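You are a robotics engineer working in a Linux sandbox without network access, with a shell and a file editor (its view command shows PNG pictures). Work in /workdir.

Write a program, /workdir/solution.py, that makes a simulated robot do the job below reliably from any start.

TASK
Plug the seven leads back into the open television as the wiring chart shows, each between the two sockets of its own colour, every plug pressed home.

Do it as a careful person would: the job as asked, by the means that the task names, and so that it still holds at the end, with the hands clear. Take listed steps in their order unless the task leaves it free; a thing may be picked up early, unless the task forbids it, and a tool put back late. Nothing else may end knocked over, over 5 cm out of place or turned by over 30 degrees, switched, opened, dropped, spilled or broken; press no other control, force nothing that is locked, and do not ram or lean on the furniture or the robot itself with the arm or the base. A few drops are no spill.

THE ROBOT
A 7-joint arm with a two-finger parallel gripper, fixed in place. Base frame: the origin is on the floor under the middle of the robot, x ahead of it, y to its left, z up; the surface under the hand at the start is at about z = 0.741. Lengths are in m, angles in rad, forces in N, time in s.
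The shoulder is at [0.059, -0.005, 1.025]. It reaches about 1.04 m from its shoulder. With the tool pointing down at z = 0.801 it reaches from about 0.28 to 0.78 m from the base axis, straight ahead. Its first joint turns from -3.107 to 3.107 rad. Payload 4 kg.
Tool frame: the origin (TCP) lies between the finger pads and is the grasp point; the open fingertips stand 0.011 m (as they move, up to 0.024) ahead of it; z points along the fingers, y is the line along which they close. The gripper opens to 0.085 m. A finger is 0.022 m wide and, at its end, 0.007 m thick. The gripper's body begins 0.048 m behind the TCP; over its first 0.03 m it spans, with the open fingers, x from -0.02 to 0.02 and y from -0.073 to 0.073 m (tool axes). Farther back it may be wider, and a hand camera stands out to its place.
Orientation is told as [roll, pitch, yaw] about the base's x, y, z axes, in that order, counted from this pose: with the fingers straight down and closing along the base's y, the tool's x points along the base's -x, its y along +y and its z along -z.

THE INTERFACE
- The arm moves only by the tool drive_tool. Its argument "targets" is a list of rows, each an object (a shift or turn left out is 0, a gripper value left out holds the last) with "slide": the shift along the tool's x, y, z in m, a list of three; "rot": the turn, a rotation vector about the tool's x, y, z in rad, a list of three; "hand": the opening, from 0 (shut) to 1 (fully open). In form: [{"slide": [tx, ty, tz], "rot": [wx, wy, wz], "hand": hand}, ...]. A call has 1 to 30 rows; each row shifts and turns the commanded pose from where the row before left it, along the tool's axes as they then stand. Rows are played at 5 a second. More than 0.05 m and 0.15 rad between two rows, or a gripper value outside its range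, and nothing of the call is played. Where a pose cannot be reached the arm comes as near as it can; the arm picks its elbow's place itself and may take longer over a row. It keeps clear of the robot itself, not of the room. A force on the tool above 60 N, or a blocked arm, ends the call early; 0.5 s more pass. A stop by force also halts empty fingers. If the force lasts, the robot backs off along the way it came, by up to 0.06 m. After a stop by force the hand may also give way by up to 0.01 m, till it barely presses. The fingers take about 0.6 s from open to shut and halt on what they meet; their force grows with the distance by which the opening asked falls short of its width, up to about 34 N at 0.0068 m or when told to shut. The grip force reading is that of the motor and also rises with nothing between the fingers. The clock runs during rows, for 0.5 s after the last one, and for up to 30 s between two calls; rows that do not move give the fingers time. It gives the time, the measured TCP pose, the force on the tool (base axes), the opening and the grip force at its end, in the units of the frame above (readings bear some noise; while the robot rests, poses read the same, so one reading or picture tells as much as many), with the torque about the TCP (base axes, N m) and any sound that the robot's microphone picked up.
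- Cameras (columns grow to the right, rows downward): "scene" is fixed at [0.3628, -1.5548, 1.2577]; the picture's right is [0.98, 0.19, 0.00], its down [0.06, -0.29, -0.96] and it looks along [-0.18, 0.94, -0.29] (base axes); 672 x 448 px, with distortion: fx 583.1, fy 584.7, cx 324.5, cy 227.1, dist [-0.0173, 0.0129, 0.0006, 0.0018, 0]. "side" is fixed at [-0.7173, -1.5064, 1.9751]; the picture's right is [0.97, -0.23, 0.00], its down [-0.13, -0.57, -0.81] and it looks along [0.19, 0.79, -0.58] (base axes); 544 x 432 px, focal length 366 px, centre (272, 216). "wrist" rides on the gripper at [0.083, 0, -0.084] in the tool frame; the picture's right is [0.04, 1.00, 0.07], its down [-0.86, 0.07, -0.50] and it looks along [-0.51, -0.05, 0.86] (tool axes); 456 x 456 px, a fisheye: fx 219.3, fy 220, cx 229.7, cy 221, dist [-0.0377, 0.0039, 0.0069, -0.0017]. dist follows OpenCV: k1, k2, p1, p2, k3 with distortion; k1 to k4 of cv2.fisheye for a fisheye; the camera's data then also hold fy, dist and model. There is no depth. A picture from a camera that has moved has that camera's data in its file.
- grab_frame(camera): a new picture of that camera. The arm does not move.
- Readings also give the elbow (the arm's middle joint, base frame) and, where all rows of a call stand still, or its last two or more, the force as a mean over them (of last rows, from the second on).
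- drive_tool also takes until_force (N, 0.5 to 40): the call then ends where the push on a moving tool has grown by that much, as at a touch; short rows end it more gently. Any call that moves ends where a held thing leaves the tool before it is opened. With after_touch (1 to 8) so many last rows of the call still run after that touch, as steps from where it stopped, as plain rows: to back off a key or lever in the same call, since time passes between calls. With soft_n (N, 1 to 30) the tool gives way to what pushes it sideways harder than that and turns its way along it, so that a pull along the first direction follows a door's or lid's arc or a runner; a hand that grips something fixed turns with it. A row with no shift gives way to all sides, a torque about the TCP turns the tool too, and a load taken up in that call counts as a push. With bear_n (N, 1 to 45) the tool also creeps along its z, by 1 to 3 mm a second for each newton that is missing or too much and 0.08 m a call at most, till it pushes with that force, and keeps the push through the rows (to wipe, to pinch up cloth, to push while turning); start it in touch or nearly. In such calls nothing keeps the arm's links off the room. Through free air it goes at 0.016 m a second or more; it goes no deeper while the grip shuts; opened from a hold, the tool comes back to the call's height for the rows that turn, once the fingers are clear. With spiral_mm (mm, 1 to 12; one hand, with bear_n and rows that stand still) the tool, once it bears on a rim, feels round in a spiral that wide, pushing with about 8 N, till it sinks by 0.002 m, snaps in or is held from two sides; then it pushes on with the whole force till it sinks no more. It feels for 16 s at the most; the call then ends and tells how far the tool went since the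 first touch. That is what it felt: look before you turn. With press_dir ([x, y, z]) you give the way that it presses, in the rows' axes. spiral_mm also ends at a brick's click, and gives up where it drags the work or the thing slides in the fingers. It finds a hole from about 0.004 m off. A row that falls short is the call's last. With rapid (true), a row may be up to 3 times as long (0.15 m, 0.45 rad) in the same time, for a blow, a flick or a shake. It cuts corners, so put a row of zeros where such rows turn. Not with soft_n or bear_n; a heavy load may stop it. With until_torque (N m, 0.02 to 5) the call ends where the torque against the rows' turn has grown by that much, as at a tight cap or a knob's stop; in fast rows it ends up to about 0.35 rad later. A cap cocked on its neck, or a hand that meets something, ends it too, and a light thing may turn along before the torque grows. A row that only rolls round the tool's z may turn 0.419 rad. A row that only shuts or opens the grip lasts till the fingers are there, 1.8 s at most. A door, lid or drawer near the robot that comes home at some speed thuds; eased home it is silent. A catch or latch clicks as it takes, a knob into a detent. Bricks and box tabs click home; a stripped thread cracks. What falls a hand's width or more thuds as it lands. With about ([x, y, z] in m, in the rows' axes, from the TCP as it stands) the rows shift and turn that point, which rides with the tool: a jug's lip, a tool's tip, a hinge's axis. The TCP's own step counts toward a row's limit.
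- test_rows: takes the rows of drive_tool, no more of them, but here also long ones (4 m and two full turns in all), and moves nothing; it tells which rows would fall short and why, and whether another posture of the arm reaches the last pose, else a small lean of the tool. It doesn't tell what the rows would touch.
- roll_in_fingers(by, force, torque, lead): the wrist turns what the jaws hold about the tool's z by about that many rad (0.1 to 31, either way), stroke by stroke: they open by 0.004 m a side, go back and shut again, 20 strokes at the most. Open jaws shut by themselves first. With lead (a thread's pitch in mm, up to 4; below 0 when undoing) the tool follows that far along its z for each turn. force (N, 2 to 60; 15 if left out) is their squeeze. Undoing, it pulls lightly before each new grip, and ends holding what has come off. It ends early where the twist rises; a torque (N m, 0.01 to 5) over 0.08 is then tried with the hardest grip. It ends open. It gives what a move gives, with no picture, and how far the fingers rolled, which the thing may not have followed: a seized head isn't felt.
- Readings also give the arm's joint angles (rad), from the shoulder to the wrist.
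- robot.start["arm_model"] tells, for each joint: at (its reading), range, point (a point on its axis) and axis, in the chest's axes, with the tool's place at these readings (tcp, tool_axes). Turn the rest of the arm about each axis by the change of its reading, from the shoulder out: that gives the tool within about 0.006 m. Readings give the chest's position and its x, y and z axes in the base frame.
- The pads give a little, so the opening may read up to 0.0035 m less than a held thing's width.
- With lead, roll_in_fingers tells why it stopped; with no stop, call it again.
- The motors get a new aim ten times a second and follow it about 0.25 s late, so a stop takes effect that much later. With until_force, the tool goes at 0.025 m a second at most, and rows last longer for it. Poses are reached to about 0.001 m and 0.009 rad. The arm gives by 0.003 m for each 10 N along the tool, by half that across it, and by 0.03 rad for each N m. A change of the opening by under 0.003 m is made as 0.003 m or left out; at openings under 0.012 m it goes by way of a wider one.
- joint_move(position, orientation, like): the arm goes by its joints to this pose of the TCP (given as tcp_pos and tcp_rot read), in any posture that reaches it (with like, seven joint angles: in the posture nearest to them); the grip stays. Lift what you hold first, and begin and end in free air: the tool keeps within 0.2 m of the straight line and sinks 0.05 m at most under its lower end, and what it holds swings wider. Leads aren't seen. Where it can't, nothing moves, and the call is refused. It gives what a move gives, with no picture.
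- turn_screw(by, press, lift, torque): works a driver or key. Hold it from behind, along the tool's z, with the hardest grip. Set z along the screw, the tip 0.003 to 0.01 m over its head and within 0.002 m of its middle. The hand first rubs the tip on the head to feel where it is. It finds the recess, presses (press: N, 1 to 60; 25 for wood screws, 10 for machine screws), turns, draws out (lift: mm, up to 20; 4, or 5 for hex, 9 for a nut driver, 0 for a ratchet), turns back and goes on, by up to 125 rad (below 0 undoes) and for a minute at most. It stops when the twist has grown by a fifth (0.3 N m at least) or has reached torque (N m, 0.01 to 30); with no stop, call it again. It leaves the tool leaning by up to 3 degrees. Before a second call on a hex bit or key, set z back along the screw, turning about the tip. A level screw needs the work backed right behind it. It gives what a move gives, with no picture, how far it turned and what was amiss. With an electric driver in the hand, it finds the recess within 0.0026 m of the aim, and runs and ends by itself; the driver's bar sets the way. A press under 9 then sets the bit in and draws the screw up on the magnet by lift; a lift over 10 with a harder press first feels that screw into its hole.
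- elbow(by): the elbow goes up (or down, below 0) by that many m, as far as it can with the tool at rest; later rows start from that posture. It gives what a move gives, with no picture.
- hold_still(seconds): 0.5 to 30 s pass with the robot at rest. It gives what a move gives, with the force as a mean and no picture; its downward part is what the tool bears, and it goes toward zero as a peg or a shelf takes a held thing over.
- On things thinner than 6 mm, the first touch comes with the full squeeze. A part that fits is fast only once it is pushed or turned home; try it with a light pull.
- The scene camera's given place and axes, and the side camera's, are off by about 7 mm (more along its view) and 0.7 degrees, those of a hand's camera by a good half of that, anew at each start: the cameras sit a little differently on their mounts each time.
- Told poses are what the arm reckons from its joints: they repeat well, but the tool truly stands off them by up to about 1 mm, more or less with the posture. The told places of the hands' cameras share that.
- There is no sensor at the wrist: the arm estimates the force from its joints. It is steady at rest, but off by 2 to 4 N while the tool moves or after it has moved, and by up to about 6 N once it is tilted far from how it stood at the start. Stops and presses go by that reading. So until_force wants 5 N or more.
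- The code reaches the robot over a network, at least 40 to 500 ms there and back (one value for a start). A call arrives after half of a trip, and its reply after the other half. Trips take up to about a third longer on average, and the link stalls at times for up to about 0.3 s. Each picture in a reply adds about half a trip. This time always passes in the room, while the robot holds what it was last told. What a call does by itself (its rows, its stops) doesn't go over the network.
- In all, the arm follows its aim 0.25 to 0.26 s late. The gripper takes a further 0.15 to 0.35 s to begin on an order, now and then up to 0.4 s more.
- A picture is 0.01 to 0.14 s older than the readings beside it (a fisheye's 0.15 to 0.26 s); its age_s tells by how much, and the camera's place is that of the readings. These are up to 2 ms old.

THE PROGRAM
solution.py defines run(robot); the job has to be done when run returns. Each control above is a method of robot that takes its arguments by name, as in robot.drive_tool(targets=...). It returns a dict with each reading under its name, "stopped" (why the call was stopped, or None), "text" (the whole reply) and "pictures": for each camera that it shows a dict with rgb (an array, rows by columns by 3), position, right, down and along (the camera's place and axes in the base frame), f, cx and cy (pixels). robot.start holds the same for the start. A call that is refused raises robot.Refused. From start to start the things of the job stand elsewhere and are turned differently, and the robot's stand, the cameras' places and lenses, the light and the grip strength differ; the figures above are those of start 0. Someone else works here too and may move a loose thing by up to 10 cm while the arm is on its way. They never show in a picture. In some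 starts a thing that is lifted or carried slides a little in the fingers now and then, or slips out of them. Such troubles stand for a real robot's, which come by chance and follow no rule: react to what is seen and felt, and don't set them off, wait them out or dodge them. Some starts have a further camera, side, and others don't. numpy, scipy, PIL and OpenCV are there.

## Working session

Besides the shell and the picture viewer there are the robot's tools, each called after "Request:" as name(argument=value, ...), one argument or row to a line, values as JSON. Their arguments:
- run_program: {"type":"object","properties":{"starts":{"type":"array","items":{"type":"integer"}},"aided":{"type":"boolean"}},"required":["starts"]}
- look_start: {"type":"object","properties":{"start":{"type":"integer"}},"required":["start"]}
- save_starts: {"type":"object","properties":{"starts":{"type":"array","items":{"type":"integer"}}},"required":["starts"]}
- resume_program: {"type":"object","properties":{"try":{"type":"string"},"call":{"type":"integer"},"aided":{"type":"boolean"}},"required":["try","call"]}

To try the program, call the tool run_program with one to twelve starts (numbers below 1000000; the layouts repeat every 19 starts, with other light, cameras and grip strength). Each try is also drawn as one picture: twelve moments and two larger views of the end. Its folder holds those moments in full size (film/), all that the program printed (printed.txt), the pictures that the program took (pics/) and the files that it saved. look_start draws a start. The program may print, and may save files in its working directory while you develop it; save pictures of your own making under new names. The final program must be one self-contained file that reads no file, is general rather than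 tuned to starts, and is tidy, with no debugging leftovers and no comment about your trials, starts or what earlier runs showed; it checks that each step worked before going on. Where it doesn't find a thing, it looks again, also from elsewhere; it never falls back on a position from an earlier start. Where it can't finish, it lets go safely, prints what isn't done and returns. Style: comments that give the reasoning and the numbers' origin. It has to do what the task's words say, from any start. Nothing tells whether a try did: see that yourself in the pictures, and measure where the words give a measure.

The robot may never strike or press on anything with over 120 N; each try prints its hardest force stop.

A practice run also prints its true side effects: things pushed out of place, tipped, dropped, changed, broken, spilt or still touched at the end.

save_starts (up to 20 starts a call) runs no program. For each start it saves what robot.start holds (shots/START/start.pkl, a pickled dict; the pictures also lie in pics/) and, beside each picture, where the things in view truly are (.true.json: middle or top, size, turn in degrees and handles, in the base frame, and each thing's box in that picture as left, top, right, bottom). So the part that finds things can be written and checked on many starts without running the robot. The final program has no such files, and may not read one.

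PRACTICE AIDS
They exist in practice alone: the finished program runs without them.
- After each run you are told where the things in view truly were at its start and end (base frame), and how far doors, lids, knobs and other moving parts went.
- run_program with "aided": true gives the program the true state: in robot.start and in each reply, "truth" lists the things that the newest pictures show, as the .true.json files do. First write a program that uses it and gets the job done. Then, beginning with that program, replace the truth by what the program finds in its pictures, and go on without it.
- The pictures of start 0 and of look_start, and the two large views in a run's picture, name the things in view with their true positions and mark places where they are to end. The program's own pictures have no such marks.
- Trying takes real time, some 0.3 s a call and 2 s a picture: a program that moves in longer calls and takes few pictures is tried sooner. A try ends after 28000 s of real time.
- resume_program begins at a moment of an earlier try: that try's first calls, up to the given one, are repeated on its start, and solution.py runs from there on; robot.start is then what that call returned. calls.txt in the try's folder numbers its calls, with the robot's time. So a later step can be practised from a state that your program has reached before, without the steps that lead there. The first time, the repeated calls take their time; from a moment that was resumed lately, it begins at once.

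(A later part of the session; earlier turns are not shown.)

```bash
cd /workdir && cat src/p7_job.py
```

```text
# ---------------------------------------------------------------------------
# Pressing a plug home
# ---------------------------------------------------------------------------

# Arm and grip together give about this much for each newton, downward and sideways.
GIVE_DOWN, GIVE_ASIDE = 0.45 * MM, 0.2 * MM


class Insertion:
    """Feels for a slot with the held plug and presses it in until it snaps.

    The plug is lifted between tries: dragged over the socket, it would pivot in the fingers.
    """

    def __init__(self, arm, home, held):
        self.arm, self.home, self.down = arm, home, home.R[:, 0]
        # The hand's pose that has the plug's tip in the slot's mouth.
        self.top = (home * held.inverse()).shifted(-TIP_LENGTH * self.down)
        self.unloaded = arm.force
        arm.sounds = ''

    @property
    def snapped(self):
        return 'snap' in self.arm.sounds

    @property
    def depth(self):
        return (self.arm.pose.p - self.top.p) @ self.down

    @property
    def load(self):
        return (self.unloaded - self.arm.force) @ self.down

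    def slide(self, by):
        """Shifts the arm's aim, which under load lies ahead of where the hand is."""
        return self.arm.drive([{'slide': (by @ self.arm.pose.R).tolist()}])

    def touch(self, aim):
        """Sets the plug down with about 7 N, by aiming 3 mm too deep."""
        self.arm.follow([aim.shifted(-0.007 * self.down), aim.shifted(-0.003 * self.down)], 0.1)
        self.unloaded = self.arm.force
        self.arm.follow([aim.shifted(0.003 * self.down)], 0.07)

    def lift(self):
        self.slide(-(max(self.load, 0) * GIVE_DOWN + max(self.depth, 0) + 0.006) * self.down)

    def find_level(self):
        """Feels the socket's top beside the slot: pictures tell a held plug's length least well."""
        self.top = self.top.shifted(-0.003 * self.down)
        for _ in range(6):
            self.touch(self.top.shifted(0.006 * self.home.R[:, 2]))
            depth = self.depth
            self.top = self.top.shifted(depth * self.down)
            DBG('   level', depth * 1e3, self.arm.force - self.unloaded)
            if depth < 1.5 * MM:
                self.lift()
            if abs(depth) < 1.0 * MM:
                return
        raise Setback('its socket is not to be felt')

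    def rock(self):
        """Rocks the plug by 5 degrees each way about the slot's mouth, to free it if wedged."""
        here, mouth = self.arm.pose, self.home.out((BODY_HALF[0], 0, 0))
        spins = [turn(angle * here.R[:, 1]) for angle in (0, 0.04, 0.085, 0, -0.085, -0.04, 0)]
        self.arm.drive(as_rows([Pose(mouth + R @ (here.p - mouth), R @ here.R) for R in spins]))

    def push(self):
        """Pushes harder, 4 N at a time, for as long as the plug gives way. Returns the load.

        A slot resists like a spring, with up to 45 N at 4 mm, and then takes the plug in.
        """
        start, rocked = self.arm.pose.p, False
        for step in range(16):
            DBG('    push', (self.arm.pose.p - self.top.p) @ self.home.R * 1e3, (self.arm.force - self.unloaded) @ self.home.R, self.snapped)
            if self.load > (14 if self.snapped else 48) or self.depth > TIP_LENGTH + 1.5 * MM:
                break
            due = min(0.2 + 0.3 * step, 3) * MM
            if not self.snapped and (MM < self.depth < due and not rocked
                                     or self.load > 27 and self.depth > 2.5 * MM):
                self.rock()
                rocked = True
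            if not self.snapped and self.depth < due:
                break
            # Giving way to the sideways force lets the slot centre the plug. Beyond the 1.5 mm
            # that its mouth can guide, that would only tip the plug in the fingers.
            aside = np.clip(self.arm.force - self.unloaded + self.load * self.down, -8, 8)
            guided = np.linalg.norm(np.cross(self.arm.pose.p - start, self.down)) < 1.5 * MM
            if not self.slide(0.002 * self.down + 0.7 * guided * GIVE_ASIDE * aside):
                break
        return self.load

    def push_afresh(self, width):
        """Half way in, a plug stands by itself. A fresh grip, higher up, takes out any wedging."""
        self.slide(-max(self.load, 0) * GIVE_DOWN * self.down)
        self.arm.grip(width + 0.008)
        self.slide((0.003 - self.depth) * self.down)
        self.arm.grip(0)
        self.slide(0.003 * self.down)
        self.push()

    def attempt(self, width, doubt):
        """Tries the likeliest places for the slot; whether the plug snapped in."""
        DBGS('press', top=self.top, home=self.home)
        self.find_level()
        # The aim is least sure in the direction of the lean, which the camera looks along.
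        pads = unit(self.top.R[:, 1] - (self.top.R[:, 1] @ self.down) * self.down)
        grid = plane_grid(7 * MM, 5 * MM, 0.25 * MM)
        chance = np.exp(-np.hypot(grid[..., 0] / 1.2, grid[..., 1] / 0.7) / MM / np.sqrt(doubt))
        offsets = grid @ np.array([np.cross(pads, self.down), pads, self.down])
        for _ in range(12):
            self.touch(self.top.shifted(offsets.reshape(-1, 3)[cv2.blur(chance, (9, 9)).argmax()]))
            tried = self.arm.pose.p - self.top.p - self.depth * self.down
            DBG('   feel', tried @ self.home.R * 1e3, self.depth * 1e3)
            load = self.push()
            if not self.snapped and self.depth > 4 * MM:
                self.push_afresh(width)
            DBGS('pushed', pose=self.arm.pose, snapped=self.snapped, top=self.top)
            if self.snapped:
                self.slide(-max(self.load, 0) * GIVE_DOWN * self.down)
                return True
            # After a hard or a deep push the plug may sit differently in the fingers.
            shaken = load > 20 or self.depth > 2.5 * MM
            self.top = self.top.shifted(0.3 * self.depth * self.down)
            self.lift()
            if shaken:
                break
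            chance /= 1 + (1.4 * MM / (np.linalg.norm(offsets - tried, axis=-1) + 0.2 * MM)) ** 6
        return False


# ---------------------------------------------------------------------------
# The job
# ---------------------------------------------------------------------------

class Job:
    def __init__(self, robot):
        self.arm = Arm(robot)
        self.scout = Scout(self.arm)
        self.trail = []     # the hand's way since it last took hold of something

    @property
    def room(self):
        return self.scout.room

    def prepare(self, planner):
        """Looks closely at a lead's plugs, until the best plan is for one that has been seen."""
        lead, inspected = planner.lead, []
        if not lead.loose:
            lead.mirages = []
            raise Setback('it is not to be seen')
        while True:
            unseen = [plug for plug in lead.loose if plug not in inspected]
            plan = planner.plan() if inspected or len(unseen) > 1 else None
            if plan and plan.grasp.plug in inspected:
                return plan
            if not unseen:
                lead.moved()
                raise Setback('there is no way to take its plug')
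            inspected.append(self.scout.inspect(lead, plan.grasp.plug if plan else unseen[0]))

    def lower_onto(self, lead, grasp):
        """Lowers the open hand round a plug, and returns where the plug then is.

        The hand's back may press on the cord and shift the plug, so it is watched on the way.
        """
        arm, plug, tool = self.arm, grasp.plug, grasp.tool
        for height in (0.02, 0, 0, 0):
            arm.follow([tool.shifted(height * UP)], 0.3, 8)
            misfit, seen = track_plug(self.scout.look(), lead.paint, self.room.tv, plug)
            DBG('   near', height, misfit, (seen.p - plug.p) * 1e3, DBGypr(self.room.tv.inverse() * seen), bool(arm.state['stopped']), (arm.pose.p - tool.p) * 1e3, DBGT(lead.name, seen))
            DBGS('near', name=lead.name, guess=plug, plug=seen, h=height, seated=list(lead.seated))
            if misfit > 0.8:
                raise Setback('its plug went out of sight')
            plug = seen
            spin = turn(rotvec(shortest_turn(grasp.plug.R[:, 0], plug.R[:, 0])) * UP)
            tool = Pose(plug.p + spin @ (grasp.tool.p - grasp.plug.p), spin @ grasp.tool.R)
            tool.p[2] = grasp.tool.p[2]
            if height:
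                arm.follow([tool.shifted(height * UP)], 0.3)
            elif np.all(np.array(arm.pose.gap(tool)) < (2 * MM, 0.12)):
                break
        return plug

    def take(self, lead, grasp):
        """Takes hold of a plug or its cord. Returns the grasp as it came out."""
        arm = self.arm
        if grasp.tail:
            # A cord on the ground is only caught by fingertips that bear on the ground.
            arm.follow([grasp.tool.shifted(-0.002 * UP)], 0.3, 8)
        else:
            plug = self.lower_onto(lead, grasp)
            grasp = grasp._replace(plug=plug, held=arm.pose.inverse() * plug)
        arm.grip(0)
        DBG('   width', arm.opening, 'wanted', grasp.width, arm.force)
        DBGS('took', view=grasp.tail and arm.look() and 0)
        if not arm.holds:
            raise Setback('the fingers closed on nothing')
        self.trail = [arm.pose]
        return grasp._replace(tool=arm.pose)

    def firm_up(self, lead, grasp):
        """Makes sure that the pads lie flat on a pair of faces, and looks how the plug sits."""
        widths = 2 * BODY_HALF[1:]
        if np.abs(self.arm.opening - widths).min() > MM:
            self.arm.drive([{}] * 10)       # a skewed plug may need a moment to turn flat
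        off = np.abs(self.arm.opening - widths)
        if off.min() > 1.5 * MM:
            raise Setback('the pads did not close flat on its plug')
        faces = off.argmin()
        grasp = grasp._replace(held=squared_up(grasp.held, 1 + faces), width=widths[faces])
        return self.look_in_hand(lead, grasp, 1, 0)

    def look_in_hand(self, lead, grasp, doubt, noise):
        """The grasp with the plug's pose looked at anew, if it has slid by more than 'noise'."""
        if abs(self.arm.opening - grasp.width) > 2.5 * MM:
            raise Setback('its plug slipped in the fingers')
        seen = fit_held(self.arm.look(), lead.paint, grasp.held, doubt)
        DBG('   held', grasp.held.into(seen.p) * 1e3, np.degrees(rotvec(grasp.held.R.T @ seen.R)), self.arm.opening, DBGT(lead.name, self.arm.pose * seen))
        DBGS('held', name=lead.name, guess=grasp.held, seen=seen)
        return grasp._replace(held=seen) if grasp.held.gap(seen)[0] > noise else grasp

    def carry(self, plan, held):
        """Takes the held plug to just over its place, ready to stop if the lead is caught."""
        arm = self.arm
        # The television starts to slide at about 12 N; a corner of it weighs 17 N.
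        guards = (32 if plan.pinned else 15, None, 18)
        for path, guard in zip(plan.route(arm.pose, held, plan.home), guards):
            self.trail += in_steps([arm.pose] + path, 0.02, 0.06)
            if path and not arm.follow(path, 0.4, guard):
                DBG('   carry stop', arm.state['stopped'], arm.force, arm.opening, arm.joints)
                raise Setback('the lead was held back or lost on the way')
            if plan.pinned:
                self.scout.level_tv()

    def lay_down(self, lead, plan, held):
        self.carry(plan, held)
        self.arm.follow([plan.home * held.inverse()], 0.3, 6)
        # It has been laid as well as can be, so from there even a poor plan is worth a try.
        lead.misses, lead.detour = lead.misses + 1, 1.5 * DETOUR
        lead.moved(filter(None, (plan.home.nudged([plan.grasp.tail, 0, 0, 0, 0, 0]), plan.lying)))

    def plug_in(self, planner, plan, grasp):
        """Brings the held plug to a socket and presses it home."""
        lead = planner.lead
        distance, angle = grasp.held.gap(plan.grasp.held)
        if distance > 0.004 or angle > 0.15:
            plan = planner.plan_on(planner.to_sockets([grasp]))
            DBGP(plan, self.room.tv)
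            if plan is None:
                raise Setback('its plug sits badly in the fingers')
        lead.moved()
        self.carry(plan, grasp.held)
        for doubt in (1, 3, 4):
            self.arm.follow([(plan.home * grasp.held.inverse()).shifted(HOVER * UP)], 0.3)
            # Seen from the cord's side, a plug stands out poorly against its socket.
            noise = 1.5 * MM if grasp.held.R[0, 0] > 0 else 3 * MM
            grasp = self.look_in_hand(lead, grasp, doubt, noise / doubt)
            if Insertion(self.arm, plan.home, grasp.held).attempt(grasp.width, doubt):
                lead.seated.append(plan.socket)
                lead.moved([plan.lying] if plan.lying else [])
                lead.misses, lead.detour, lead.mirages = 0, DETOUR, []
                return
        raise Setback('its plug did not snap in')

    def put_aside(self, planner, grasp):
        """Lays a plug that cannot go on where it is easy to take again, or else where it was."""
        arm, lead = self.arm, planner.lead
        plan = arm.holds and not arm.state['stopped'] and planner.plan_on(
            planner.to_ground([grasp._replace(tool=arm.pose)]))
        lead.moved()
        DBGP(plan or None, self.room.tv)
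        with contextlib.suppress(Setback):
            if plan:
                self.lay_down(lead, plan, grasp.held)
        if arm.holds and not lead.loose:
            reached = np.argmin([np.dot(pose.gap(arm.pose), (1, 0.2)) for pose in self.trail])
            arm.follow([pose.shifted(0.01 * UP) for pose in self.trail[reached::-1]], 0.4, 30)
            if arm.pose.gap(self.trail[0])[0] < 0.02:
                arm.follow(self.trail[:1], 0.3, 6)

    def let_go(self):
        """Opens the fingers and draws them out of the cords.

        A cord may lie over a leaning finger or be wound round it. So the hand backs out along its
        lean and comes upright, and wherever it feels a pull it goes back and tries another way.
        """
        arm, room = self.arm, self.room
        arm.grip(max(arm.opening, 0.012) + 0.01)
        across = unit(np.cross(UP, arm.pose.R[:, 1]))
        away = np.clip(-3 * arm.pose.R[:, 2] @ across, -1, 1) * across
        for out, up in ((0.03, 0.01), (0.03, 0.022), (0.02, 0.03), (0.01, 0.035)):
            low = arm.pose.shifted(out * away + up * UP)
            clear = min(room.hand_clearance(low, arm.opening)) > 0.004
            if clear and arm.margin_from_here([low], room) > 0:
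                break
        arm.follow([low], 0.5, 10)
        low, top = arm.pose, room.above(arm.pose)
        # Each way: how far the hand sways back, how much of its lean it gives up, how it turns.
        ways = ((0.02, 1, 0), (0.08, 0.3, 0), (0, 1, 1.5), (0, 1, -1.5), (-0.08, 1, 0),
                (0, 1, 3), (0, 1, -3))
        # 8 N is just over the force reading's error. A second round opens wider and pulls harder.
        rounds = ((None, 8), (0.045, 12))
        for (opening, guard), (sway, share, yaw) in itertools.product(rounds, ways):
            R = turn(yaw * UP) @ low.toward(top, share).R
            path = [Pose(low.toward(top, 0.35).p + sway * away, R), Pose(top.p, R)]
            if room.passable(path) and arm.margin_from_here(path, room) > -0.05:
                if opening:
                    arm.grip(opening)
                arm.follow(path, 0.5, guard)
                if not arm.state['stopped']:
                    break
                DBG('   snag', sway, yaw, arm.state['stopped'][:50], arm.force, self.room.tv.into(arm.pose.p))
                DBGS('snag', view=arm.look() and 0)
                arm.follow([low], 0.5)
        arm.rise(room)

    def take_turn(self, planner):
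        """Takes one loose plug of a lead to its socket, or to a better place to take it from."""
        lead, leads = planner.lead, self.scout.leads
        plan = self.prepare(planner)
        DBGP(plan, self.room.tv)
        DBGS('state', tv=self.room.tv, leads={x.name: (list(x.seated), list(x.loose), x.misses) for x in self.scout.leads}, cords={x.name: x.cord and list(x.cord) for x in self.scout.leads})
        # If taking it from here fails, laying it elsewhere becomes the better bet.
        lead.detour *= 0.7
        self.arm.grip(plan.grasp.opening)
        self.room.furnish(leads)
        if not self.arm.get_ready(path_of(plan), self.room):
            raise Setback('the arm did not get over its plug')
        self.room.furnish(leads, lead, lead.loose)
        touching = [other for other in leads if other is not lead and np.linalg.norm(
            lead.course[:, None] - other.course, axis=-1).min(initial=1) < 0.015]
        grasp = None
        try:
            grasp = self.take(lead, plan.grasp)
            lead.loose.remove(plan.grasp.plug)
            if plan.socket is None:
                self.lay_down(lead, plan, grasp.held)
            else:
                grasp = self.firm_up(lead, grasp)
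                self.plug_in(planner, plan, grasp)
        except Setback:
            if grasp:
                self.put_aside(planner, grasp)
            raise
        finally:
            self.let_go()
            for other in touching:
                other.moved()

    def wire_lead(self, wanted):
        """Works on a lead for up to ten turns, clearing the television of stray leads first."""
        for _ in range(10):
            if wanted.done:
                break
            DBG('==', wanted.name, len(wanted.seated), 't', self.arm.state['time_s'], DBGN())
            self.scout.follow_tv()
            self.scout.search()
            lead = self.scout.stray() or wanted
            planner = Planner(self.arm, self.room, self.scout.leads, lead, lead is not wanted)
            try:
                self.take_turn(planner)
            except (Setback, np.linalg.LinAlgError) as setback:     # a fit to nothing is singular
                print(f'{lead.name} lead: {setback}')
                lead.misses += 1
            if 'pop' in self.arm.sounds:
                self.arm.sounds = ''
                self.scout.check_sockets()

    def wire(self):
        """Gives each lead its turns, then checks all sockets; three times round at the most."""
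        for _ in range(3):
            for lead in self.scout.leads:
                self.wire_lead(lead)
            self.scout.check_sockets()
            if all(lead.done for lead in self.scout.leads):
                break


def run(robot):
    """Does the job, and says what is left undone if it cannot finish."""
    job = Job(robot)
    try:
        job.scout.survey()
        job.wire()
    except (Setback, robot.Refused) as trouble:
        print(f'Giving up: {trouble}')
    done = [lead.name for lead in job.scout.leads if lead.done]
    missing = [name for name in COLOURS if name not in done]
    print(f'Not plugged in at both ends: {", ".join(missing)}' if missing
          else 'All seven leads are plugged in.')
```

```bash
cd /workdir && cat src/p6_job.py
```

```text
# ---------------------------------------------------------------------------
# Looking round
# ---------------------------------------------------------------------------

# Socket tops over the floor, to a centimetre: the told bench height and the television's.
NOMINAL_HEIGHT = 0.741 - BENCH_Z
# Merits of a fit: it is worth a closer look, it is taken for a plug, it surely is one.
FAINT_MERIT, LEAST_MERIT, SURE_MERIT = -0.25, 0.0, 0.5


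def viewpoint(target, distance, yaw, pitch):
    """The hand's pose that has a target a little above the picture's middle, clear of the pads."""
    R = tool_axes((0, pitch, yaw))
    return Pose(target - R @ ((0.083, 0, -0.084) + distance * np.array([-0.2, 0, 0.98])), R)


class Lead:
    def __init__(self, name, sockets, paint):
        self.name, self.sockets, self.paint = name, sockets, paint
        self.seated = []        # the sockets that hold its plugs
        self.loose = []         # the poses of its other plugs, as far as they are known
        self.cord = None        # its cord, if that has been traced
        self.hidden = False     # whether a loose plug is only inferred from that
        self.burdens = []       # places where other leads lie across it
        self.mirages = []       # places that seemed to hold one of its plugs, but did not
        self.misses = 0         # how often it has had its turn since a plug last went in
        self.detour = DETOUR    # what laying it down elsewhere costs at present

    @property
    def done(self):
        return len(self.seated) == 2

    @property
    def course(self):
        """All known points of it, from plug to plug."""
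        cord = self.cord.points if self.cord else []
        return np.reshape([*(plug.p for plug in self.loose), *cord], (-1, 3))

    def moved(self, loose=()):
        """Forgets how it lay. With no guess at its loose plugs, they will be searched for."""
        self.loose, self.cord, self.hidden, self.burdens = list(loose), None, False, []


class Scout:
    """Keeps the picture of the room and the leads up to date, with the wrist's camera."""

    def __init__(self, arm):
        self.arm, self.room, self.leads = arm, None, []
        self.lookouts = []      # (view, the television's pose then) from the survey
        self.overview = None    # the latest view of all the television

    def look(self):
        view = self.arm.look()
        view.blank_chart(self.room.chart)
        return view

    def look_from(self, poses):
        self.room.furnish(self.leads)
        return [self.look() for pose in poses if self.arm.get_ready([pose], self.room)]

    def survey(self):
        """Finds the television, the chart and the leads, and calibrates the camera on the way."""
        arm = self.arm
        far = [View(arm.robot.start['pictures']['wrist'], arm.pose, arm.opening, arm.mount)]
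        high = NOMINAL_HEIGHT + 0.28        # 5 cm over the chart, wherever that stands
        arm.grip(0.034)
        for x, y in ((0.4, -0.08), (0.4, -0.2), (0.4, 0.04), (0.32, -0.08), (0.5, -0.08),
                     (0.36, 0.25), (0.36, -0.4), (0.4, -0.12)):
            arm.follow([arm.pose.shifted(max(high - arm.pose.p[2], 0) * UP)])
            pose = Pose((x, y, high), tool_axes((0, 0.2, np.pi)))
            if not arm.move_joints(pose, NEUTRAL):
                arm.follow([pose])
            far.append(arm.look())
            tv = find_tv(far[-4:], NOMINAL_HEIGHT)
            near = tv and self.views_all_round(tv)
            fit = near and calibrate(near, tv)
            if fit:
                break
        else:
            raise Setback('the television and its sockets are not to be made out')
        tv, arm.mount = fit
        wiring, bench = socket_colours(near, tv), bench_tint(near, tv)
        self.room = Room(tv, find_chart(far + near, tv, wiring) or self.room.chart)
        tints = {name: colour for name, (_, colour) in wiring.items()}
        self.leads = [Lead(name, pair, Paint(name, tints, bench))
                      for name, (pair, _) in wiring.items()]
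        self.leads.sort(key=lambda lead: SOCKET_TURNS[lead.sockets].sum())
        self.lookouts, self.overview = [(view, tv) for view in near], near[0]
        DBGS('scene', tv=tv, chart=self.room.chart, mount=arm.mount, wiring=wiring, bench=bench)
        for view in near:
            view.blank_chart(self.room.chart)
        self.search(near)

    def views_all_round(self, tv):
        """Pictures of the sockets with the wrist turned and tilted every way."""
        # Until the chart is found, it is taken to stand right behind the television.
        self.room = Room(tv, tv * Pose((0.15, 0, BENCH_Z), turn((0, -CHART_SLOPE, 0))))
        poses = [viewpoint(tv.out((0, y, 0)), distance, azimuth(tv.p) + quarters * np.pi / 2, pitch)
                 for y, distance, quarters, pitch in (
                     (0, 0.33, 2, 0.3), (-0.1, 0.27, 3, 0.4), (0.1, 0.27, 3, -0.1),
                     (0.1, 0.27, 2, 0.6), (-0.1, 0.27, 2, 0.6),
                     (-0.1, 0.27, 1, -0.1), (0.1, 0.27, 1, 0.4))]
        return [self.arm.look() for pose in poses
                if self.arm.get_ready([self.room.raised(pose)], self.room)]

    def bench_views(self, variant):
        """Pictures of the bench round the television; each variant looks from other sides."""
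        yaw = np.pi + (0, 0.8, -0.8)[variant % 3]
        places = self.room.tv.out([(x, y, BENCH_Z) for x, y in (
            (0.15, 0.36), (-0.08, 0.36), (-0.08, -0.34), (0.15, -0.34))])
        return self.look_from([self.room.raised(viewpoint(place, 0.3, azimuth(place) + yaw, 0.35))
                               for place in places])

    def tv_views(self, lookouts):
        return self.look_from([self.room.tv * tv.inverse() * view.tool for view, tv in lookouts])

    def close_views(self, plug, variant):
        """Pictures of a plug from three sides, as low as the hand may go."""
        room, choices = self.room, []
        room.furnish(self.leads)
        for rank, yaw in enumerate(np.roll([np.pi, 2.1, -2.1, 1.0, -1.0], -variant)):
            R, poses = tool_axes((0, 0, azimuth(plug.p) + yaw)), []
            # The fingers stay beside the plug, where they do not hide it.
            for shift in ((-0.04, 0.1, 0), (-0.15, 0, 0), (-0.04, -0.1, 0)):
                pose = eased(Pose(plug.p + R @ shift + 0.07 * UP, R))
                while room.air_under(pose.out(room.hull)).min() < 0.04 or room.brushing([pose] * 2):
                    pose = pose.shifted(0.01 * UP)
                if room.passable([pose] * 2) and len(self.arm.kinematics.postures(pose)) > 5:
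                    poses.append(pose)
            nearness = sum(0.4 + plug.p[2] - pose.p[2] for pose in poses)
            choices.append((nearness - 0.02 * rank, poses))
        return self.look_from(max(choices, key=lambda choice: choice[0])[1])

    def plug_near(self, views, lead, around, reach, least, hint=None):
        """The surest further loose plug of a lead that the views show, or None.

        Boards and sockets have the leads' colours too, so the 'hint' where its cord ends counts.
        """
        tv, best = self.room.tv, None
        anchors = tv.out(SOCKETS[lead.seated])
        known = [*(anchors + 0.015 * UP), *(plug.p for plug in lead.loose), *lead.mirages]
        places = [place for place in plug_candidates(views, lead.paint, tv, around, reach, known)
                  if (np.linalg.norm(anchors - place, axis=1) < lead.paint.length + 0.03).all()]
        for place in places[:7] + ([hint.p] if hint else []):
            odd = oddness(tv, place, anchors, lead.paint.length)
            merit, plug = fit_plug(views, lead.paint, odd, place)
            if hint:
                merit += 0.15 if hint.gap(plug)[0] < 0.035 else -0.35
            is_socket = np.linalg.norm(tv.out(SOCKETS - 0.005 * UP) - plug.p, axis=1).min() < 0.013
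            is_known = any(np.linalg.norm(plug.p - p) < 0.02 for p in known)
            if merit > least and not is_socket and not is_known:
                least, best = merit, self.at_rest(plug)
            if least > SURE_MERIT:
                break
        DBG('   found', lead.name, least, best and (tv.into(best.p) * 1e3).round(), hint and (tv.into(hint.p) * 1e3).round())
        return best

    def at_rest(self, plug):
        """Evens out the noise of a fit where the plug plainly lies flat on the ground."""
        flat = Pose(plug.p, turn(azimuth(plug.R[:, 0]) * UP))
        resting = put_on_ground(flat, self.room)
        if abs(plug.R[2, 2]) > np.cos(0.12) and flat.gap(resting)[0] < 3 * MM:
            return flat.toward(resting, 0.4)
        return plug

    def trace(self, lead, views):
        """Traces a lead's cord from its known plugs; from only one, says where the other is."""
        plugs = [seat(self.room.tv, k, 0) for k in lead.seated] + lead.loose[::-1]
        air_under = self.room.air_under_cord
        lead.cord = trace_cord(views, lead.paint, air_under, *plugs) if plugs else None
        return plug_ending(lead.cord) if len(plugs) == 1 else None

    def spot(self, lead, views):
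        """Searches all the bench for a lead's loose plugs and its cord."""
        middle = self.room.bench.out((0.08, 0, 0))
        for _ in range(2 - len(lead.seated)):
            hint = self.trace(lead, views)
            plug = self.plug_near(views, lead, middle, (0.35, 0.58), FAINT_MERIT, hint)
            if plug or lead.seated:
                lead.loose.append(plug or hint)
        self.trace(lead, views)

    def search(self, views=None):
        """Looks all round for the leads whose whereabouts are not known, if there are any."""
        lost = [lead for lead in self.leads if not lead.done and not lead.loose]
        if not lost:
            return
        views = views or self.tv_views(self.lookouts[:5])
        views = views + self.bench_views(max(lead.misses for lead in lost))
        for lead in lost:
            self.spot(lead, views)
        free = [lead for lead in self.leads if lead.cord and not lead.seated]
        for lead in free:
            # Where two cords cross, the upper one shows.
            crossings = [(other, overlap(other.cord.points, lead.cord.points, 1.5 * MM))
                         for other in free if other is not lead]
            lead.burdens = [
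                points.mean(0) for other, points in crossings if len(points)
                and showing(views, other.paint, points) > 0.5 * showing(views, lead.paint, points)]
        DBGS('search', n=len(views), leads={x.name: (list(x.seated), list(x.loose), x.cord and list(x.cord), list(x.burdens)) for x in self.leads})

    def stray(self):
        """A lead that lies loose on the television, where others would tie it in, or None."""
        for lead in self.leads:
            over_tv = (np.abs(self.room.tv.into(lead.course)[:, :2]) < TV_HALF - 0.01).all(1)
            if not lead.seated and lead.misses < 4 and over_tv.sum() > 2 \
                    and pinning_corner(lead, self.room.tv) is None:
                return lead
        return None

    def inspect(self, lead, plug):
        """Finds a plug, and its neighbours, anew from close by, since they may have been moved."""
        lead.loose.remove(plug)
        views, traced_in = [], [self.overview]
        for _ in range(2):
            views = self.close_views(plug, lead.misses)
            traced_in += views
            hint = self.trace(lead, traced_in) if lead.seated else None
            seen = self.plug_near(views, lead, plug.p, (0.11, 0.11), LEAST_MERIT, hint)
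            DBGS('inspect', name=lead.name, n=len(views), guess=plug, found=[seen] if seen else [], seated=list(lead.seated), cord=lead.cord and list(lead.cord))
            DBG('   seen', lead.name, len(views), [(self.room.tv.into(q.p) * 1e3).round(1) for q in [plug, seen] if q], seen and DBGypr(self.room.tv.inverse() * seen), seen and DBGT(lead.name, seen))
            if not seen and not hint:
                lead.mirages.append(plug.p)
                lead.moved()
                raise Setback('its plug is not where it was expected')
            expected, plug = plug, seen or hint
            if plug.gap(expected)[0] < (0.09 if seen else 0.04):
                break
        lead.loose.append(plug)
        lead.hidden = not seen
        self.trace(lead, traced_in)
        for other in self.leads:
            for near in [q for q in other.loose if other is not lead and q.gap(plug)[0] < 0.07]:
                other.loose.remove(near)
                other.loose.append(
                    self.plug_near(views, other, near.p, (0.06, 0.06), LEAST_MERIT) or near)
        return plug

    def follow_tv(self):
        """Checks from above that the television, which lies loose, is where it was."""
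        for lookout in [self.lookouts[0]] * 3:
            views = self.tv_views([lookout])
            self.overview = views[0] if views else self.overview
            shift = views and tv_shift(*lookout, views[0], self.room.tv)
            DBG('   tv shift', shift and shift.p * 1e3, shift and rotvec(shift.R)[2])
            # The arm's own reckoning is off by up to a millimetre.
            if not shift or np.abs(shift.out(SOCKETS) - SOCKETS).max() < 1.5 * MM:
                break
            self.room.tv = self.room.tv * shift

    def level_tv(self):
        """Notes that the television has come down flat, off the cord that it lay on."""
        tv = self.room.tv
        drop = np.abs(tv.R[2, :2]) @ TV_HALF
        self.room.lay_tv(Pose(tv.p - drop * UP, turn(azimuth(tv.R[:, 0]) * UP)))

    def check_sockets(self):
        """Looks whether a plug has come out again: its socket's slot then shows."""
        self.follow_tv()
        views = self.tv_views(self.lookouts)
        # An open slot matches its pattern by 0.8 or more, a seated plug's black boot by up to 0.68.
        slots = collections.Counter(
            k for view in views for k, _ in sight_slots(view, self.room.tv, 2 * MM, 0.75))
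        DBGS('check', n=len(views), seated=[k for lead in self.leads for k in lead.seated])
        DBG('slots', dict(slots))
        for lead in self.leads:
            if any(slots[k] >= 2 for k in lead.seated):
                lead.seated = [k for k in lead.seated if slots[k] < 2]
                lead.moved()
```

```bash
cd /workdir && cat src/p2_scene.py
```

```text
# ---------------------------------------------------------------------------
# Pictures, the television and the chart
# ---------------------------------------------------------------------------

class View:
    """One picture of the wrist's fisheye camera, with the hand's pose when it was taken."""

    def __init__(self, picture, tool, opening, mount):
        self.rgb = np.asarray(picture['rgb'], np.float32)
        self.focal = np.array([picture['f'], picture.get('fy', picture['f'])])
        self.centre = np.array([picture['cx'], picture['cy']])
        self.dist = picture['dist']
        u, _, vt = np.linalg.svd(np.array([picture[k] for k in ('right', 'down', 'along')]).T)
        self.told = Pose(picture['position'], u @ vt)
        self.tool, self.opening = tool, opening
        self.camera = self.told.nudged(mount)
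        self.free = self._free_pixels()
        self.striking = unlike(self.rgb, cv2.medianBlur(np.uint8(self.rgb), 61))

    def project(self, points):
        q = self.camera.into(points)
        r = np.hypot(q[..., 0], q[..., 1]) + 1e-12
        t = np.minimum(np.arctan2(r, q[..., 2]), 1.5)
        k, t2 = self.dist, t * t
        bent = t * (1 + t2 * (k[0] + t2 * (k[1] + t2 * (k[2] + t2 * k[3]))))
        return q[..., :2] * (bent / r)[..., None] * self.focal + self.centre

    def _free_pixels(self):
        """1 where the picture shows the room: inside the lens's circle and beside the hand."""
        free = np.zeros(self.rgb.shape[:2], np.uint8)
        rim = self.project(self.camera.out((np.tan(1.11), 0, 1)))       # the lens sees 130 degrees
        cv2.circle(free, self.centre.astype(int), int(rim[0] - self.centre[0]), 1, -1)
        for low, high in hand_boxes(self.opening)[:9]:
            self._blank(free, self.tool.out(box_surface(low, high, 0.02)))
        return free.astype(np.float32)

    def _blank(self, mask, points):
        pixels = np.round(self.project(points)).astype(np.int32)
        cv2.fillConvexPoly(mask, cv2.convexHull(pixels), 0)

    def blank_chart(self, chart):
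        """Leaves out the chart and its stand, tile by tile since the lens bends it."""
        tile = np.array([CHART_HEIGHT / 4, CHART_HALF_WIDTH / 3, 0])
        for corner in itertools.product(range(4), range(-3, 3), [0]):
            face = chart.out(box_surface(corner * tile, corner * tile + tile, 1))
            self._blank(self.free, np.vstack([face, face * (1, 1, 0) + chart.p * UP]))

    def sample(self, points):
        """Colours at a grid of points, and whether they are in sight."""
        pixels = self.project(points)
        return look_up(self.rgb, pixels), look_up(self.free, pixels) > 0.99


def look_up(image, pixels):
    return cv2.remap(image, pixels.astype(np.float32), None, cv2.INTER_LINEAR)


def tint(rgb):
    """Two colour ratios, which shade leaves alone, and the brightness, all as logarithms.

    The 12 grey levels added keep the grain of dark pixels from looking like colour.
    """
    r, g, b = np.moveaxis(np.log(np.asarray(rgb, np.float32) + 12), -1, 0)
    return np.stack([(r - g) * 0.707, (r + g - 2 * b) * 0.408, (r + g + b) / 3], -1)


def pattern_of(rgb):
    """A picture made ready for matching: tints, the brightness played down as steel glares."""
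    return tint(cv2.GaussianBlur(np.float32(rgb), (0, 0), 1)) * np.float32([1, 1, 0.3])


def tv_drawing(step, parts):
    """Parts of the television as seen from above, rows along x and columns along y."""
    grid = plane_grid(0.135, 0.218, step) / MM
    rgb = np.full(grid.shape, STEEL, np.float32)
    for x0, x1, y0, y1, _, colour in parts:
        rgb[((grid[..., :2] >= (x0, y0)) & (grid[..., :2] <= (x1, y1))).all(-1)] = colour
    return rgb


def plane_picture(views, points):
    """The views merged on a plane, the nearest counting most; grey where none sees it."""
    total, weights = 0.15, 0.001
    for view in views:
        rgb, seen = view.sample(points)
        weight = (seen / np.linalg.norm(points - view.camera.p, axis=-1) ** 6)[..., None]
        total, weights = total + rgb * weight, weights + weight
    return pattern_of(total / weights)


def best_match(picture, pattern):
    """Best correlation of a pattern, and its offset in pixels from the picture's middle."""
    scores = cv2.matchTemplate(picture, pattern, cv2.TM_CCOEFF_NORMED)
    peak = np.unravel_index(scores.argmax(), scores.shape)
    return scores.max(), np.array(peak) - (np.array(scores.shape) - 1) / 2


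def find_tv(views, height):
    """The television's pose to about a centimetre, anywhere in reach, or None."""
    step, middle = 5 * MM, np.array([0.5, 0.0, height])
    picture = plane_picture(views, middle - 0.012 * UP + plane_grid(0.7, 0.7, step))
    drawing, size, found = pattern_of(tv_drawing(step, TV_PARTS)), len(picture), []
    for degrees in range(-60, 61, 2):
        spin = cv2.getRotationMatrix2D((size // 2, size // 2), -degrees, 1)
        turned = cv2.warpAffine(picture, spin, (size, size), borderMode=cv2.BORDER_REFLECT)
        score, offset = best_match(turned[20:-20, 20:-20], drawing)
        R = turn(np.radians(degrees) * UP)
        found.append((score, Pose(middle + R[:, :2] @ offset * step, R)))
    # The chart shows the same shapes, but only the real thing has slots.
    for score, tv in sorted(found, key=lambda f: -f[0])[:20]:
        DBG('tv score', score, sum(len(sight_slots(view, tv, 18 * MM)) for view in views))
        if sum(sorted(len(sight_slots(view, tv, 18 * MM)) for view in views)[-2:]) >= 7:
            return tv
    return None


def find_chart(views, tv, wiring):
    """The pose of the chart that shows this wiring, or None. The hand has to stay off it."""
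    step, found = 5 * MM, []
    drawing = 0.5 * tv_drawing(step / CHART_SCALE, TV_PARTS[2:8]) + 70     # printed in pastel
    middle = (np.array(drawing.shape[:2]) - 1) / 2
    for name, (pair, _) in wiring.items():
        ends = np.round(middle + SOCKETS[pair, :2] * CHART_SCALE / step).astype(int)[:, ::-1]
        cv2.line(drawing, ends[0], ends[1], COLOURS[name])
        for end in ends:
            cv2.rectangle(drawing, end - (2, 1), end + (2, 1), COLOURS[name], -1)
    drawing = pattern_of(drawing)
    strip = plane_grid(len(drawing) // 2 * step, 0.4, step) + (CHART_MIDDLE, 0, 0)

    def try_plane(back, yaw):
        chart = tv * Pose((back, 0, BENCH_Z), turn(yaw * UP) @ turn((0, -CHART_SLOPE, 0)))
        score, offset = best_match(plane_picture(views, chart.out(strip)), drawing)
        found.append((score, back, yaw, chart.shifted(chart.R[:, 1] * offset[1] * step)))

    for back, yaw in itertools.product(np.arange(0.14, 0.36, 0.015), np.arange(-0.4, 0.41, 0.1)):
        try_plane(back, yaw)
    _, back, yaw, _ = max(found, key=lambda f: f[0])
    for i, j in itertools.product(range(-2, 3), repeat=2):
        try_plane(back + 0.004 * i, yaw + 0.025 * j)
    score, back, yaw, chart = max(found, key=lambda f: f[0])
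    DBG('chart score', score, back, yaw, tv.into(chart.p))
    return chart if score > 0.35 else None


def slot_pattern(step):
    """A socket's top: a dark slot, 6 mm by 9 to 13 mm, in a lighter block."""
    grid = np.abs(plane_grid(8 * MM, 10 * MM, step)) / MM
    slot = np.clip(3.5 - grid[..., 0], 0, 1) * np.clip((7 - grid[..., 1]) / 3, 0, 1)
    return cv2.GaussianBlur((1 - slot).astype(np.float32), (0, 0), 0.8 * MM / step)


def sight_slots(view, tv, reach, likeness=0.55):
    """(socket number, pixel) for the slots seen within reach of where they are expected."""
    step = 0.5 * MM
    pattern = slot_pattern(step)
    patch = plane_grid(8 * MM + reach, 10 * MM + reach, step)
    maps = {}
    for k, socket in enumerate(SOCKETS):
        rgb, seen = view.sample(tv.out(socket + patch))
        ray = view.camera.p - tv.out(socket)
        if seen.all() and np.linalg.norm(ray) < 0.45 and unit(ray)[2] > 0.55:
            maps[k] = cv2.matchTemplate(rgb.max(-1), pattern, cv2.TM_CCOEFF_NORMED)
    if not maps:
        return []
    # All slots of one picture are off by nearly the same, which rules out look-alikes.
    shared = sum(cv2.GaussianBlur(np.maximum(m, 0) ** 2, (0, 0), 2) for m in maps.values())
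    rows, cols = np.indices(shared.shape)
    row, col = np.unravel_index(shared.argmax(), shared.shape)
    near = np.hypot(rows - row, cols - col) * step < 4 * MM
    sightings = []
    for k, m in maps.items():
        i, j = np.unravel_index((m * near).argmax(), m.shape)
        if m[i, j] < likeness or min(i, j) == 0 or max(i, j) == len(m) - 1:
            continue
        peak = np.array([i + vertex(*m[i - 1:i + 2, j]), j + vertex(*m[i, j - 1:j + 2])])
        offset = np.append((peak - (len(m) - 1) / 2) * step, 0)
        sightings.append((k, view.project(tv.out(SOCKETS[k] + offset))))
    return sightings


def vertex(before, at, after):
    """Where the parabola through three samples peaks, counted from the middle one."""
    return np.clip(0.5 * (after - before) / np.maximum(2 * at - before - after, 1e-6), -1, 1)


def calibrate(views, tv):
    """Fits the television's pose and the camera's offset on its mount to the slots seen.

    The told camera is several millimetres off, a slot forgives half of one. Views with the
    wrist turned different ways tell the two unknowns apart. Returns (tv, mount), or None.
    """
    def place(x):
        for view in views:
            view.camera = view.told.nudged(x[:6])
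        return tv.nudged(x[6:])

    def misfit(x):
        slots = place(x).out(SOCKETS)
        errors = [view.project(slots[[k for k, _ in seen]]) - [pixel for _, pixel in seen]
                  for view, seen in zip(views, sightings) if seen]
        return np.append(np.concatenate(errors), 10 * x[:6])

    # The stand's height and the camera's place along its view may each be a centimetre off,
    # which changes the scale of all slots. So the fit begins where the most of them are seen.
    rises, yaws = (0, -0.011, 0.011, -0.022, 0.022), (0, -0.025, 0.025)
    x = max((np.array([0] * 8 + [rise, 0, 0, yaw], float) for rise in rises for yaw in yaws),
            key=lambda x: sum(len(sight_slots(view, place(x), 24 * MM, 0.7)) for view in views))
    for reach, tolerance in ((24, 3), (12, 1.5), (6, 0.5), (3, 0.25)):      # mm and pixels
        sightings = [sight_slots(view, place(x), reach * MM) for view in views]
        if sum(len(seen) >= 3 for seen in sightings) < 4:
            return None
        fit = least_squares(misfit, x, loss='cauchy', f_scale=tolerance, x_scale=MM)
        x = fit.x
        DBG('cal', [len(s) for s in sightings], np.median(np.abs(fit.fun)), x * 1e3)
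    # A wrong fit can suit a few views well. The right one finds the slots in every view.
    counts = [len(sight_slots(view, place(x), 1.5 * MM)) for view in views]
    DBG('counts', counts)
    sound = np.median(np.abs(fit.fun)) < 0.4 and min(counts) >= 4 and np.mean(counts) >= 7
    return (place(x), x[:6]) if sound else None


def socket_colours(views, tv):
    """Names the sockets by their colour: {name: (its two socket numbers, their tint)}."""
    top = MM * np.array([[(x, y, 0) for x in (-7, 7.5) for y in range(-8, 9, 2)]])
    tints = []
    for socket in SOCKETS:
        samples = [view.sample(tv.out(socket + top)) for view in views]
        seen = np.array([np.median(tint(rgb[0]), 0) for rgb, free in samples if free.all()])
        # Glare only ever adds light, so the darker half of the views shows the paint itself.
        tints.append(np.median(seen[seen[:, 2] <= np.median(seen[:, 2])], 0))
    tints = np.array(tints)
    wanted = np.repeat(tint(list(COLOURS.values())), 2, axis=0)
    _, order = linear_sum_assignment((((wanted[:, None] - tints) * (1, 1, 0.4)) ** 2).sum(-1))
    return {name: (list(pair), tints[pair].mean(0))
            for name, pair in zip(COLOURS, order.reshape(-1, 2))}


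def bench_tint(views, tv):
    """The bench's colour, from the strips beside the television."""
    strips = np.hstack([plane_grid(0.1, 0.06, 0.01) + (0, y, BENCH_Z) for y in (-0.32, 0.32)])
    samples = [view.sample(tv.out(strips)) for view in views]
    return np.median(tint(np.vstack([rgb[seen] for rgb, seen in samples])), 0)


def tv_shift(before, tv_before, now, tv):
    """How the television has moved, in its own frame, between two like views; or None."""
    grid = plane_grid(0.25, 0.33, MM) + (0, 0, -0.011)
    on_tv = np.uint8((np.abs(grid[..., :2]) < (0.13, 0.21)).all(-1))
    sift, features = cv2.SIFT_create(), []
    for view, frame, mask in ((before, tv_before, on_tv), (now, tv, 1)):
        rgb, seen = view.sample(frame.out(grid))
        features.append(sift.detectAndCompute(np.uint8(rgb.mean(-1)), np.uint8(seen * mask)))
    (old, old_marks), (new, new_marks) = features
    if min(len(old), len(new)) < 10:
        return None
    pairs = np.float32([(old[a.queryIdx].pt, new[a.trainIdx].pt)
                        for a, b in cv2.BFMatcher().knnMatch(old_marks, new_marks, 2)
                        if a.distance < 0.7 * b.distance])
    if len(pairs) < 10:
        return None
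    places = np.float32(pairs[..., ::-1] + grid[0, 0, :2] / MM)
    move, agree = cv2.estimateAffinePartial2D(places[:, 0].copy(), places[:, 1].copy(),
                                              ransacReprojThreshold=1.5)
    if move is None or agree.sum() < 10:
        return None
    return Pose((*(move[:, 2] * MM), 0), turn(np.arctan2(move[1, 0], move[0, 0]) * UP))
```

```bash
cd /workdir && for d in runs/020_* runs/017_*; do echo "== $d: $(grep -c '^==' $d/printed.txt) turns; $(grep '^==' $d/printed.txt | tail -1)"; grep -E 'lead:|All seven|Not plugged|Giving' $d/printed.txt | sort | uniq -c | head -12; done
```

```text
== runs/020_start27: 14 turns; == white 1 t 1307.0 pic 118 call 713 real 1823 cpu 136
      1 All seven leads are plugged in.
== runs/020_start28: 16 turns; == white 1 t 1810.5 pic 152 call 885 real 2514 cpu 227
      1 All seven leads are plugged in.
      1 yellow lead: the arm did not get over its plug
== runs/020_start29: 19 turns; == white 1 t 1939.5 pic 176 call 1022 real 2458 cpu 224
      1 All seven leads are plugged in.
      1 pink lead: its plug sits badly in the fingers
      1 pink lead: the fingers closed on nothing
      1 pink lead: the pads did not close flat on its plug
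      1 red lead: its plug slipped in the fingers
== runs/020_start30: 16 turns; == white 1 t 1922.7 pic 150 call 909 real 2499 cpu 176
      1 All seven leads are plugged in.
      1 red lead: its plug slipped in the fingers
== runs/020_start32: 19 turns; == white 1 t 2373.9 pic 189 call 1182 real 2955 cpu 224
      1 All seven leads are plugged in.
      1 green lead: the fingers closed on nothing
      1 red lead: the lead was held back or lost on the way
== runs/020_start35: 17 turns; == white 1 t 2171.5 pic 166 call 939 real 2604 cpu 203
      1 All seven leads are plugged in.
== runs/020_start36: 19 turns; == white 1 t 2691.3 pic 214 call 1205 real 3170 cpu 213
      1 All seven leads are plugged in.
      1 blue lead: the pads did not close flat on its plug
      1 white lead: its plug sits badly in the fingers
== runs/020_start38: 14 turns; == white 1 t 1673.7 pic 119 call 773 real 2211 cpu 171
      1 All seven leads are plugged in.
== runs/020_start39: 188 turns; == pink 0 t 25146.2 pic 2261 call 13871 real 27863 cpu 4518
      1 blue lead: it is not to be seen
      8 blue lead: its plug did not snap in
      9 blue lead: its plug is not where it was expected
      1 blue lead: its plug sits badly in the fingers
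      2 blue lead: its plug slipped in the fingers
      4 blue lead: its socket is not to be felt
      1 blue lead: the fingers closed on nothing
      2 blue lead: the pads did not close flat on its plug
      4 brown lead: its plug is not where it was expected
      1 brown lead: its plug slipped in the fingers
      2 brown lead: its socket is not to be felt
      8 brown lead: the fingers closed on nothing
== runs/020_start42: 19 turns; == white 1 t 2039.3 pic 167 call 978 real 2674 cpu 224
      1 All seven leads are plugged in.
      1 brown lead: the fingers closed on nothing
      1 yellow lead: the pads did not close flat on its plug
== runs/020_start43: 16 turns; == white 1 t 1839.1 pic 168 call 927 real 2370 cpu 196
      1 All seven leads are plugged in.
      1 brown lead: its plug is not where it was expected
== runs/020_start45: 15 turns; == white 1 t 1818.0 pic 134 call 803 real 2297 cpu 161
      1 All seven leads are plugged in.
== runs/017_start12: 16 turns; == white 1 t 1725.5 pic 149 call 944 real 2368 cpu 184
      1 All seven leads are plugged in.
      1 yellow lead: the pads did not close flat on its plug
== runs/017_start13: 19 turns; == white 1 t 2047.4 pic 164 call 969 real 2568 cpu 193
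      1 All seven leads are plugged in.
      3 green lead: the fingers closed on nothing
== runs/017_start14: 15 turns; == white 1 t 1513.2 pic 133 call 824 real 2161 cpu 162
      1 All seven leads are plugged in.
== runs/017_start15: 15 turns; == white 1 t 1744.5 pic 166 call 893 real 2251 cpu 184
      1 All seven leads are plugged in.
== runs/017_start16: 20 turns; == white 1 t 2053.0 pic 187 call 1035 real 2482 cpu 199
      1 All seven leads are plugged in.
      1 red lead: the lead was held back or lost on the way
== runs/017_start17: 17 turns; == white 1 t 1792.7 pic 163 call 928 real 2435 cpu 174
      1 All seven leads are plugged in.
      1 brown lead: its plug sits badly in the fingers
== runs/017_start18: 15 turns; == white 1 t 1828.5 pic 166 call 1035 real 2597 cpu 203
      1 All seven leads are plugged in.
      1 white lead: its plug did not snap in
== runs/017_start21: 16 turns; == white 1 t 1901.2 pic 148 call 958 real 2377 cpu 184
      1 All seven leads are plugged in.
      1 green lead: its plug slipped in the fingers
== runs/017_start22: 15 turns; == white 1 t 1909.7 pic 163 call 900 real 2366 cpu 171
      1 All seven leads are plugged in.
      1 pink lead: its plug sits badly in the fingers
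== runs/017_start23: 19 turns; == white 1 t 2232.6 pic 193 call 1100 real 2799 cpu 223
      1 All seven leads are plugged in.
      1 green lead: the lead was held back or lost on the way
      1 pink lead: its plug slipped in the fingers
      1 red lead: the lead was held back or lost on the way
== runs/017_start25: 15 turns; == white 1 t 1713.1 pic 148 call 999 real 2481 cpu 163
      1 All seven leads are plugged in.
      1 yellow lead: its plug did not snap in
== runs/017_start26: 21 turns; == white 1 t 2140.5 pic 202 call 1184 real 2820 cpu 225
      1 All seven leads are plugged in.
      1 blue lead: its plug slipped in the fingers
      1 blue lead: the fingers closed on nothing
```

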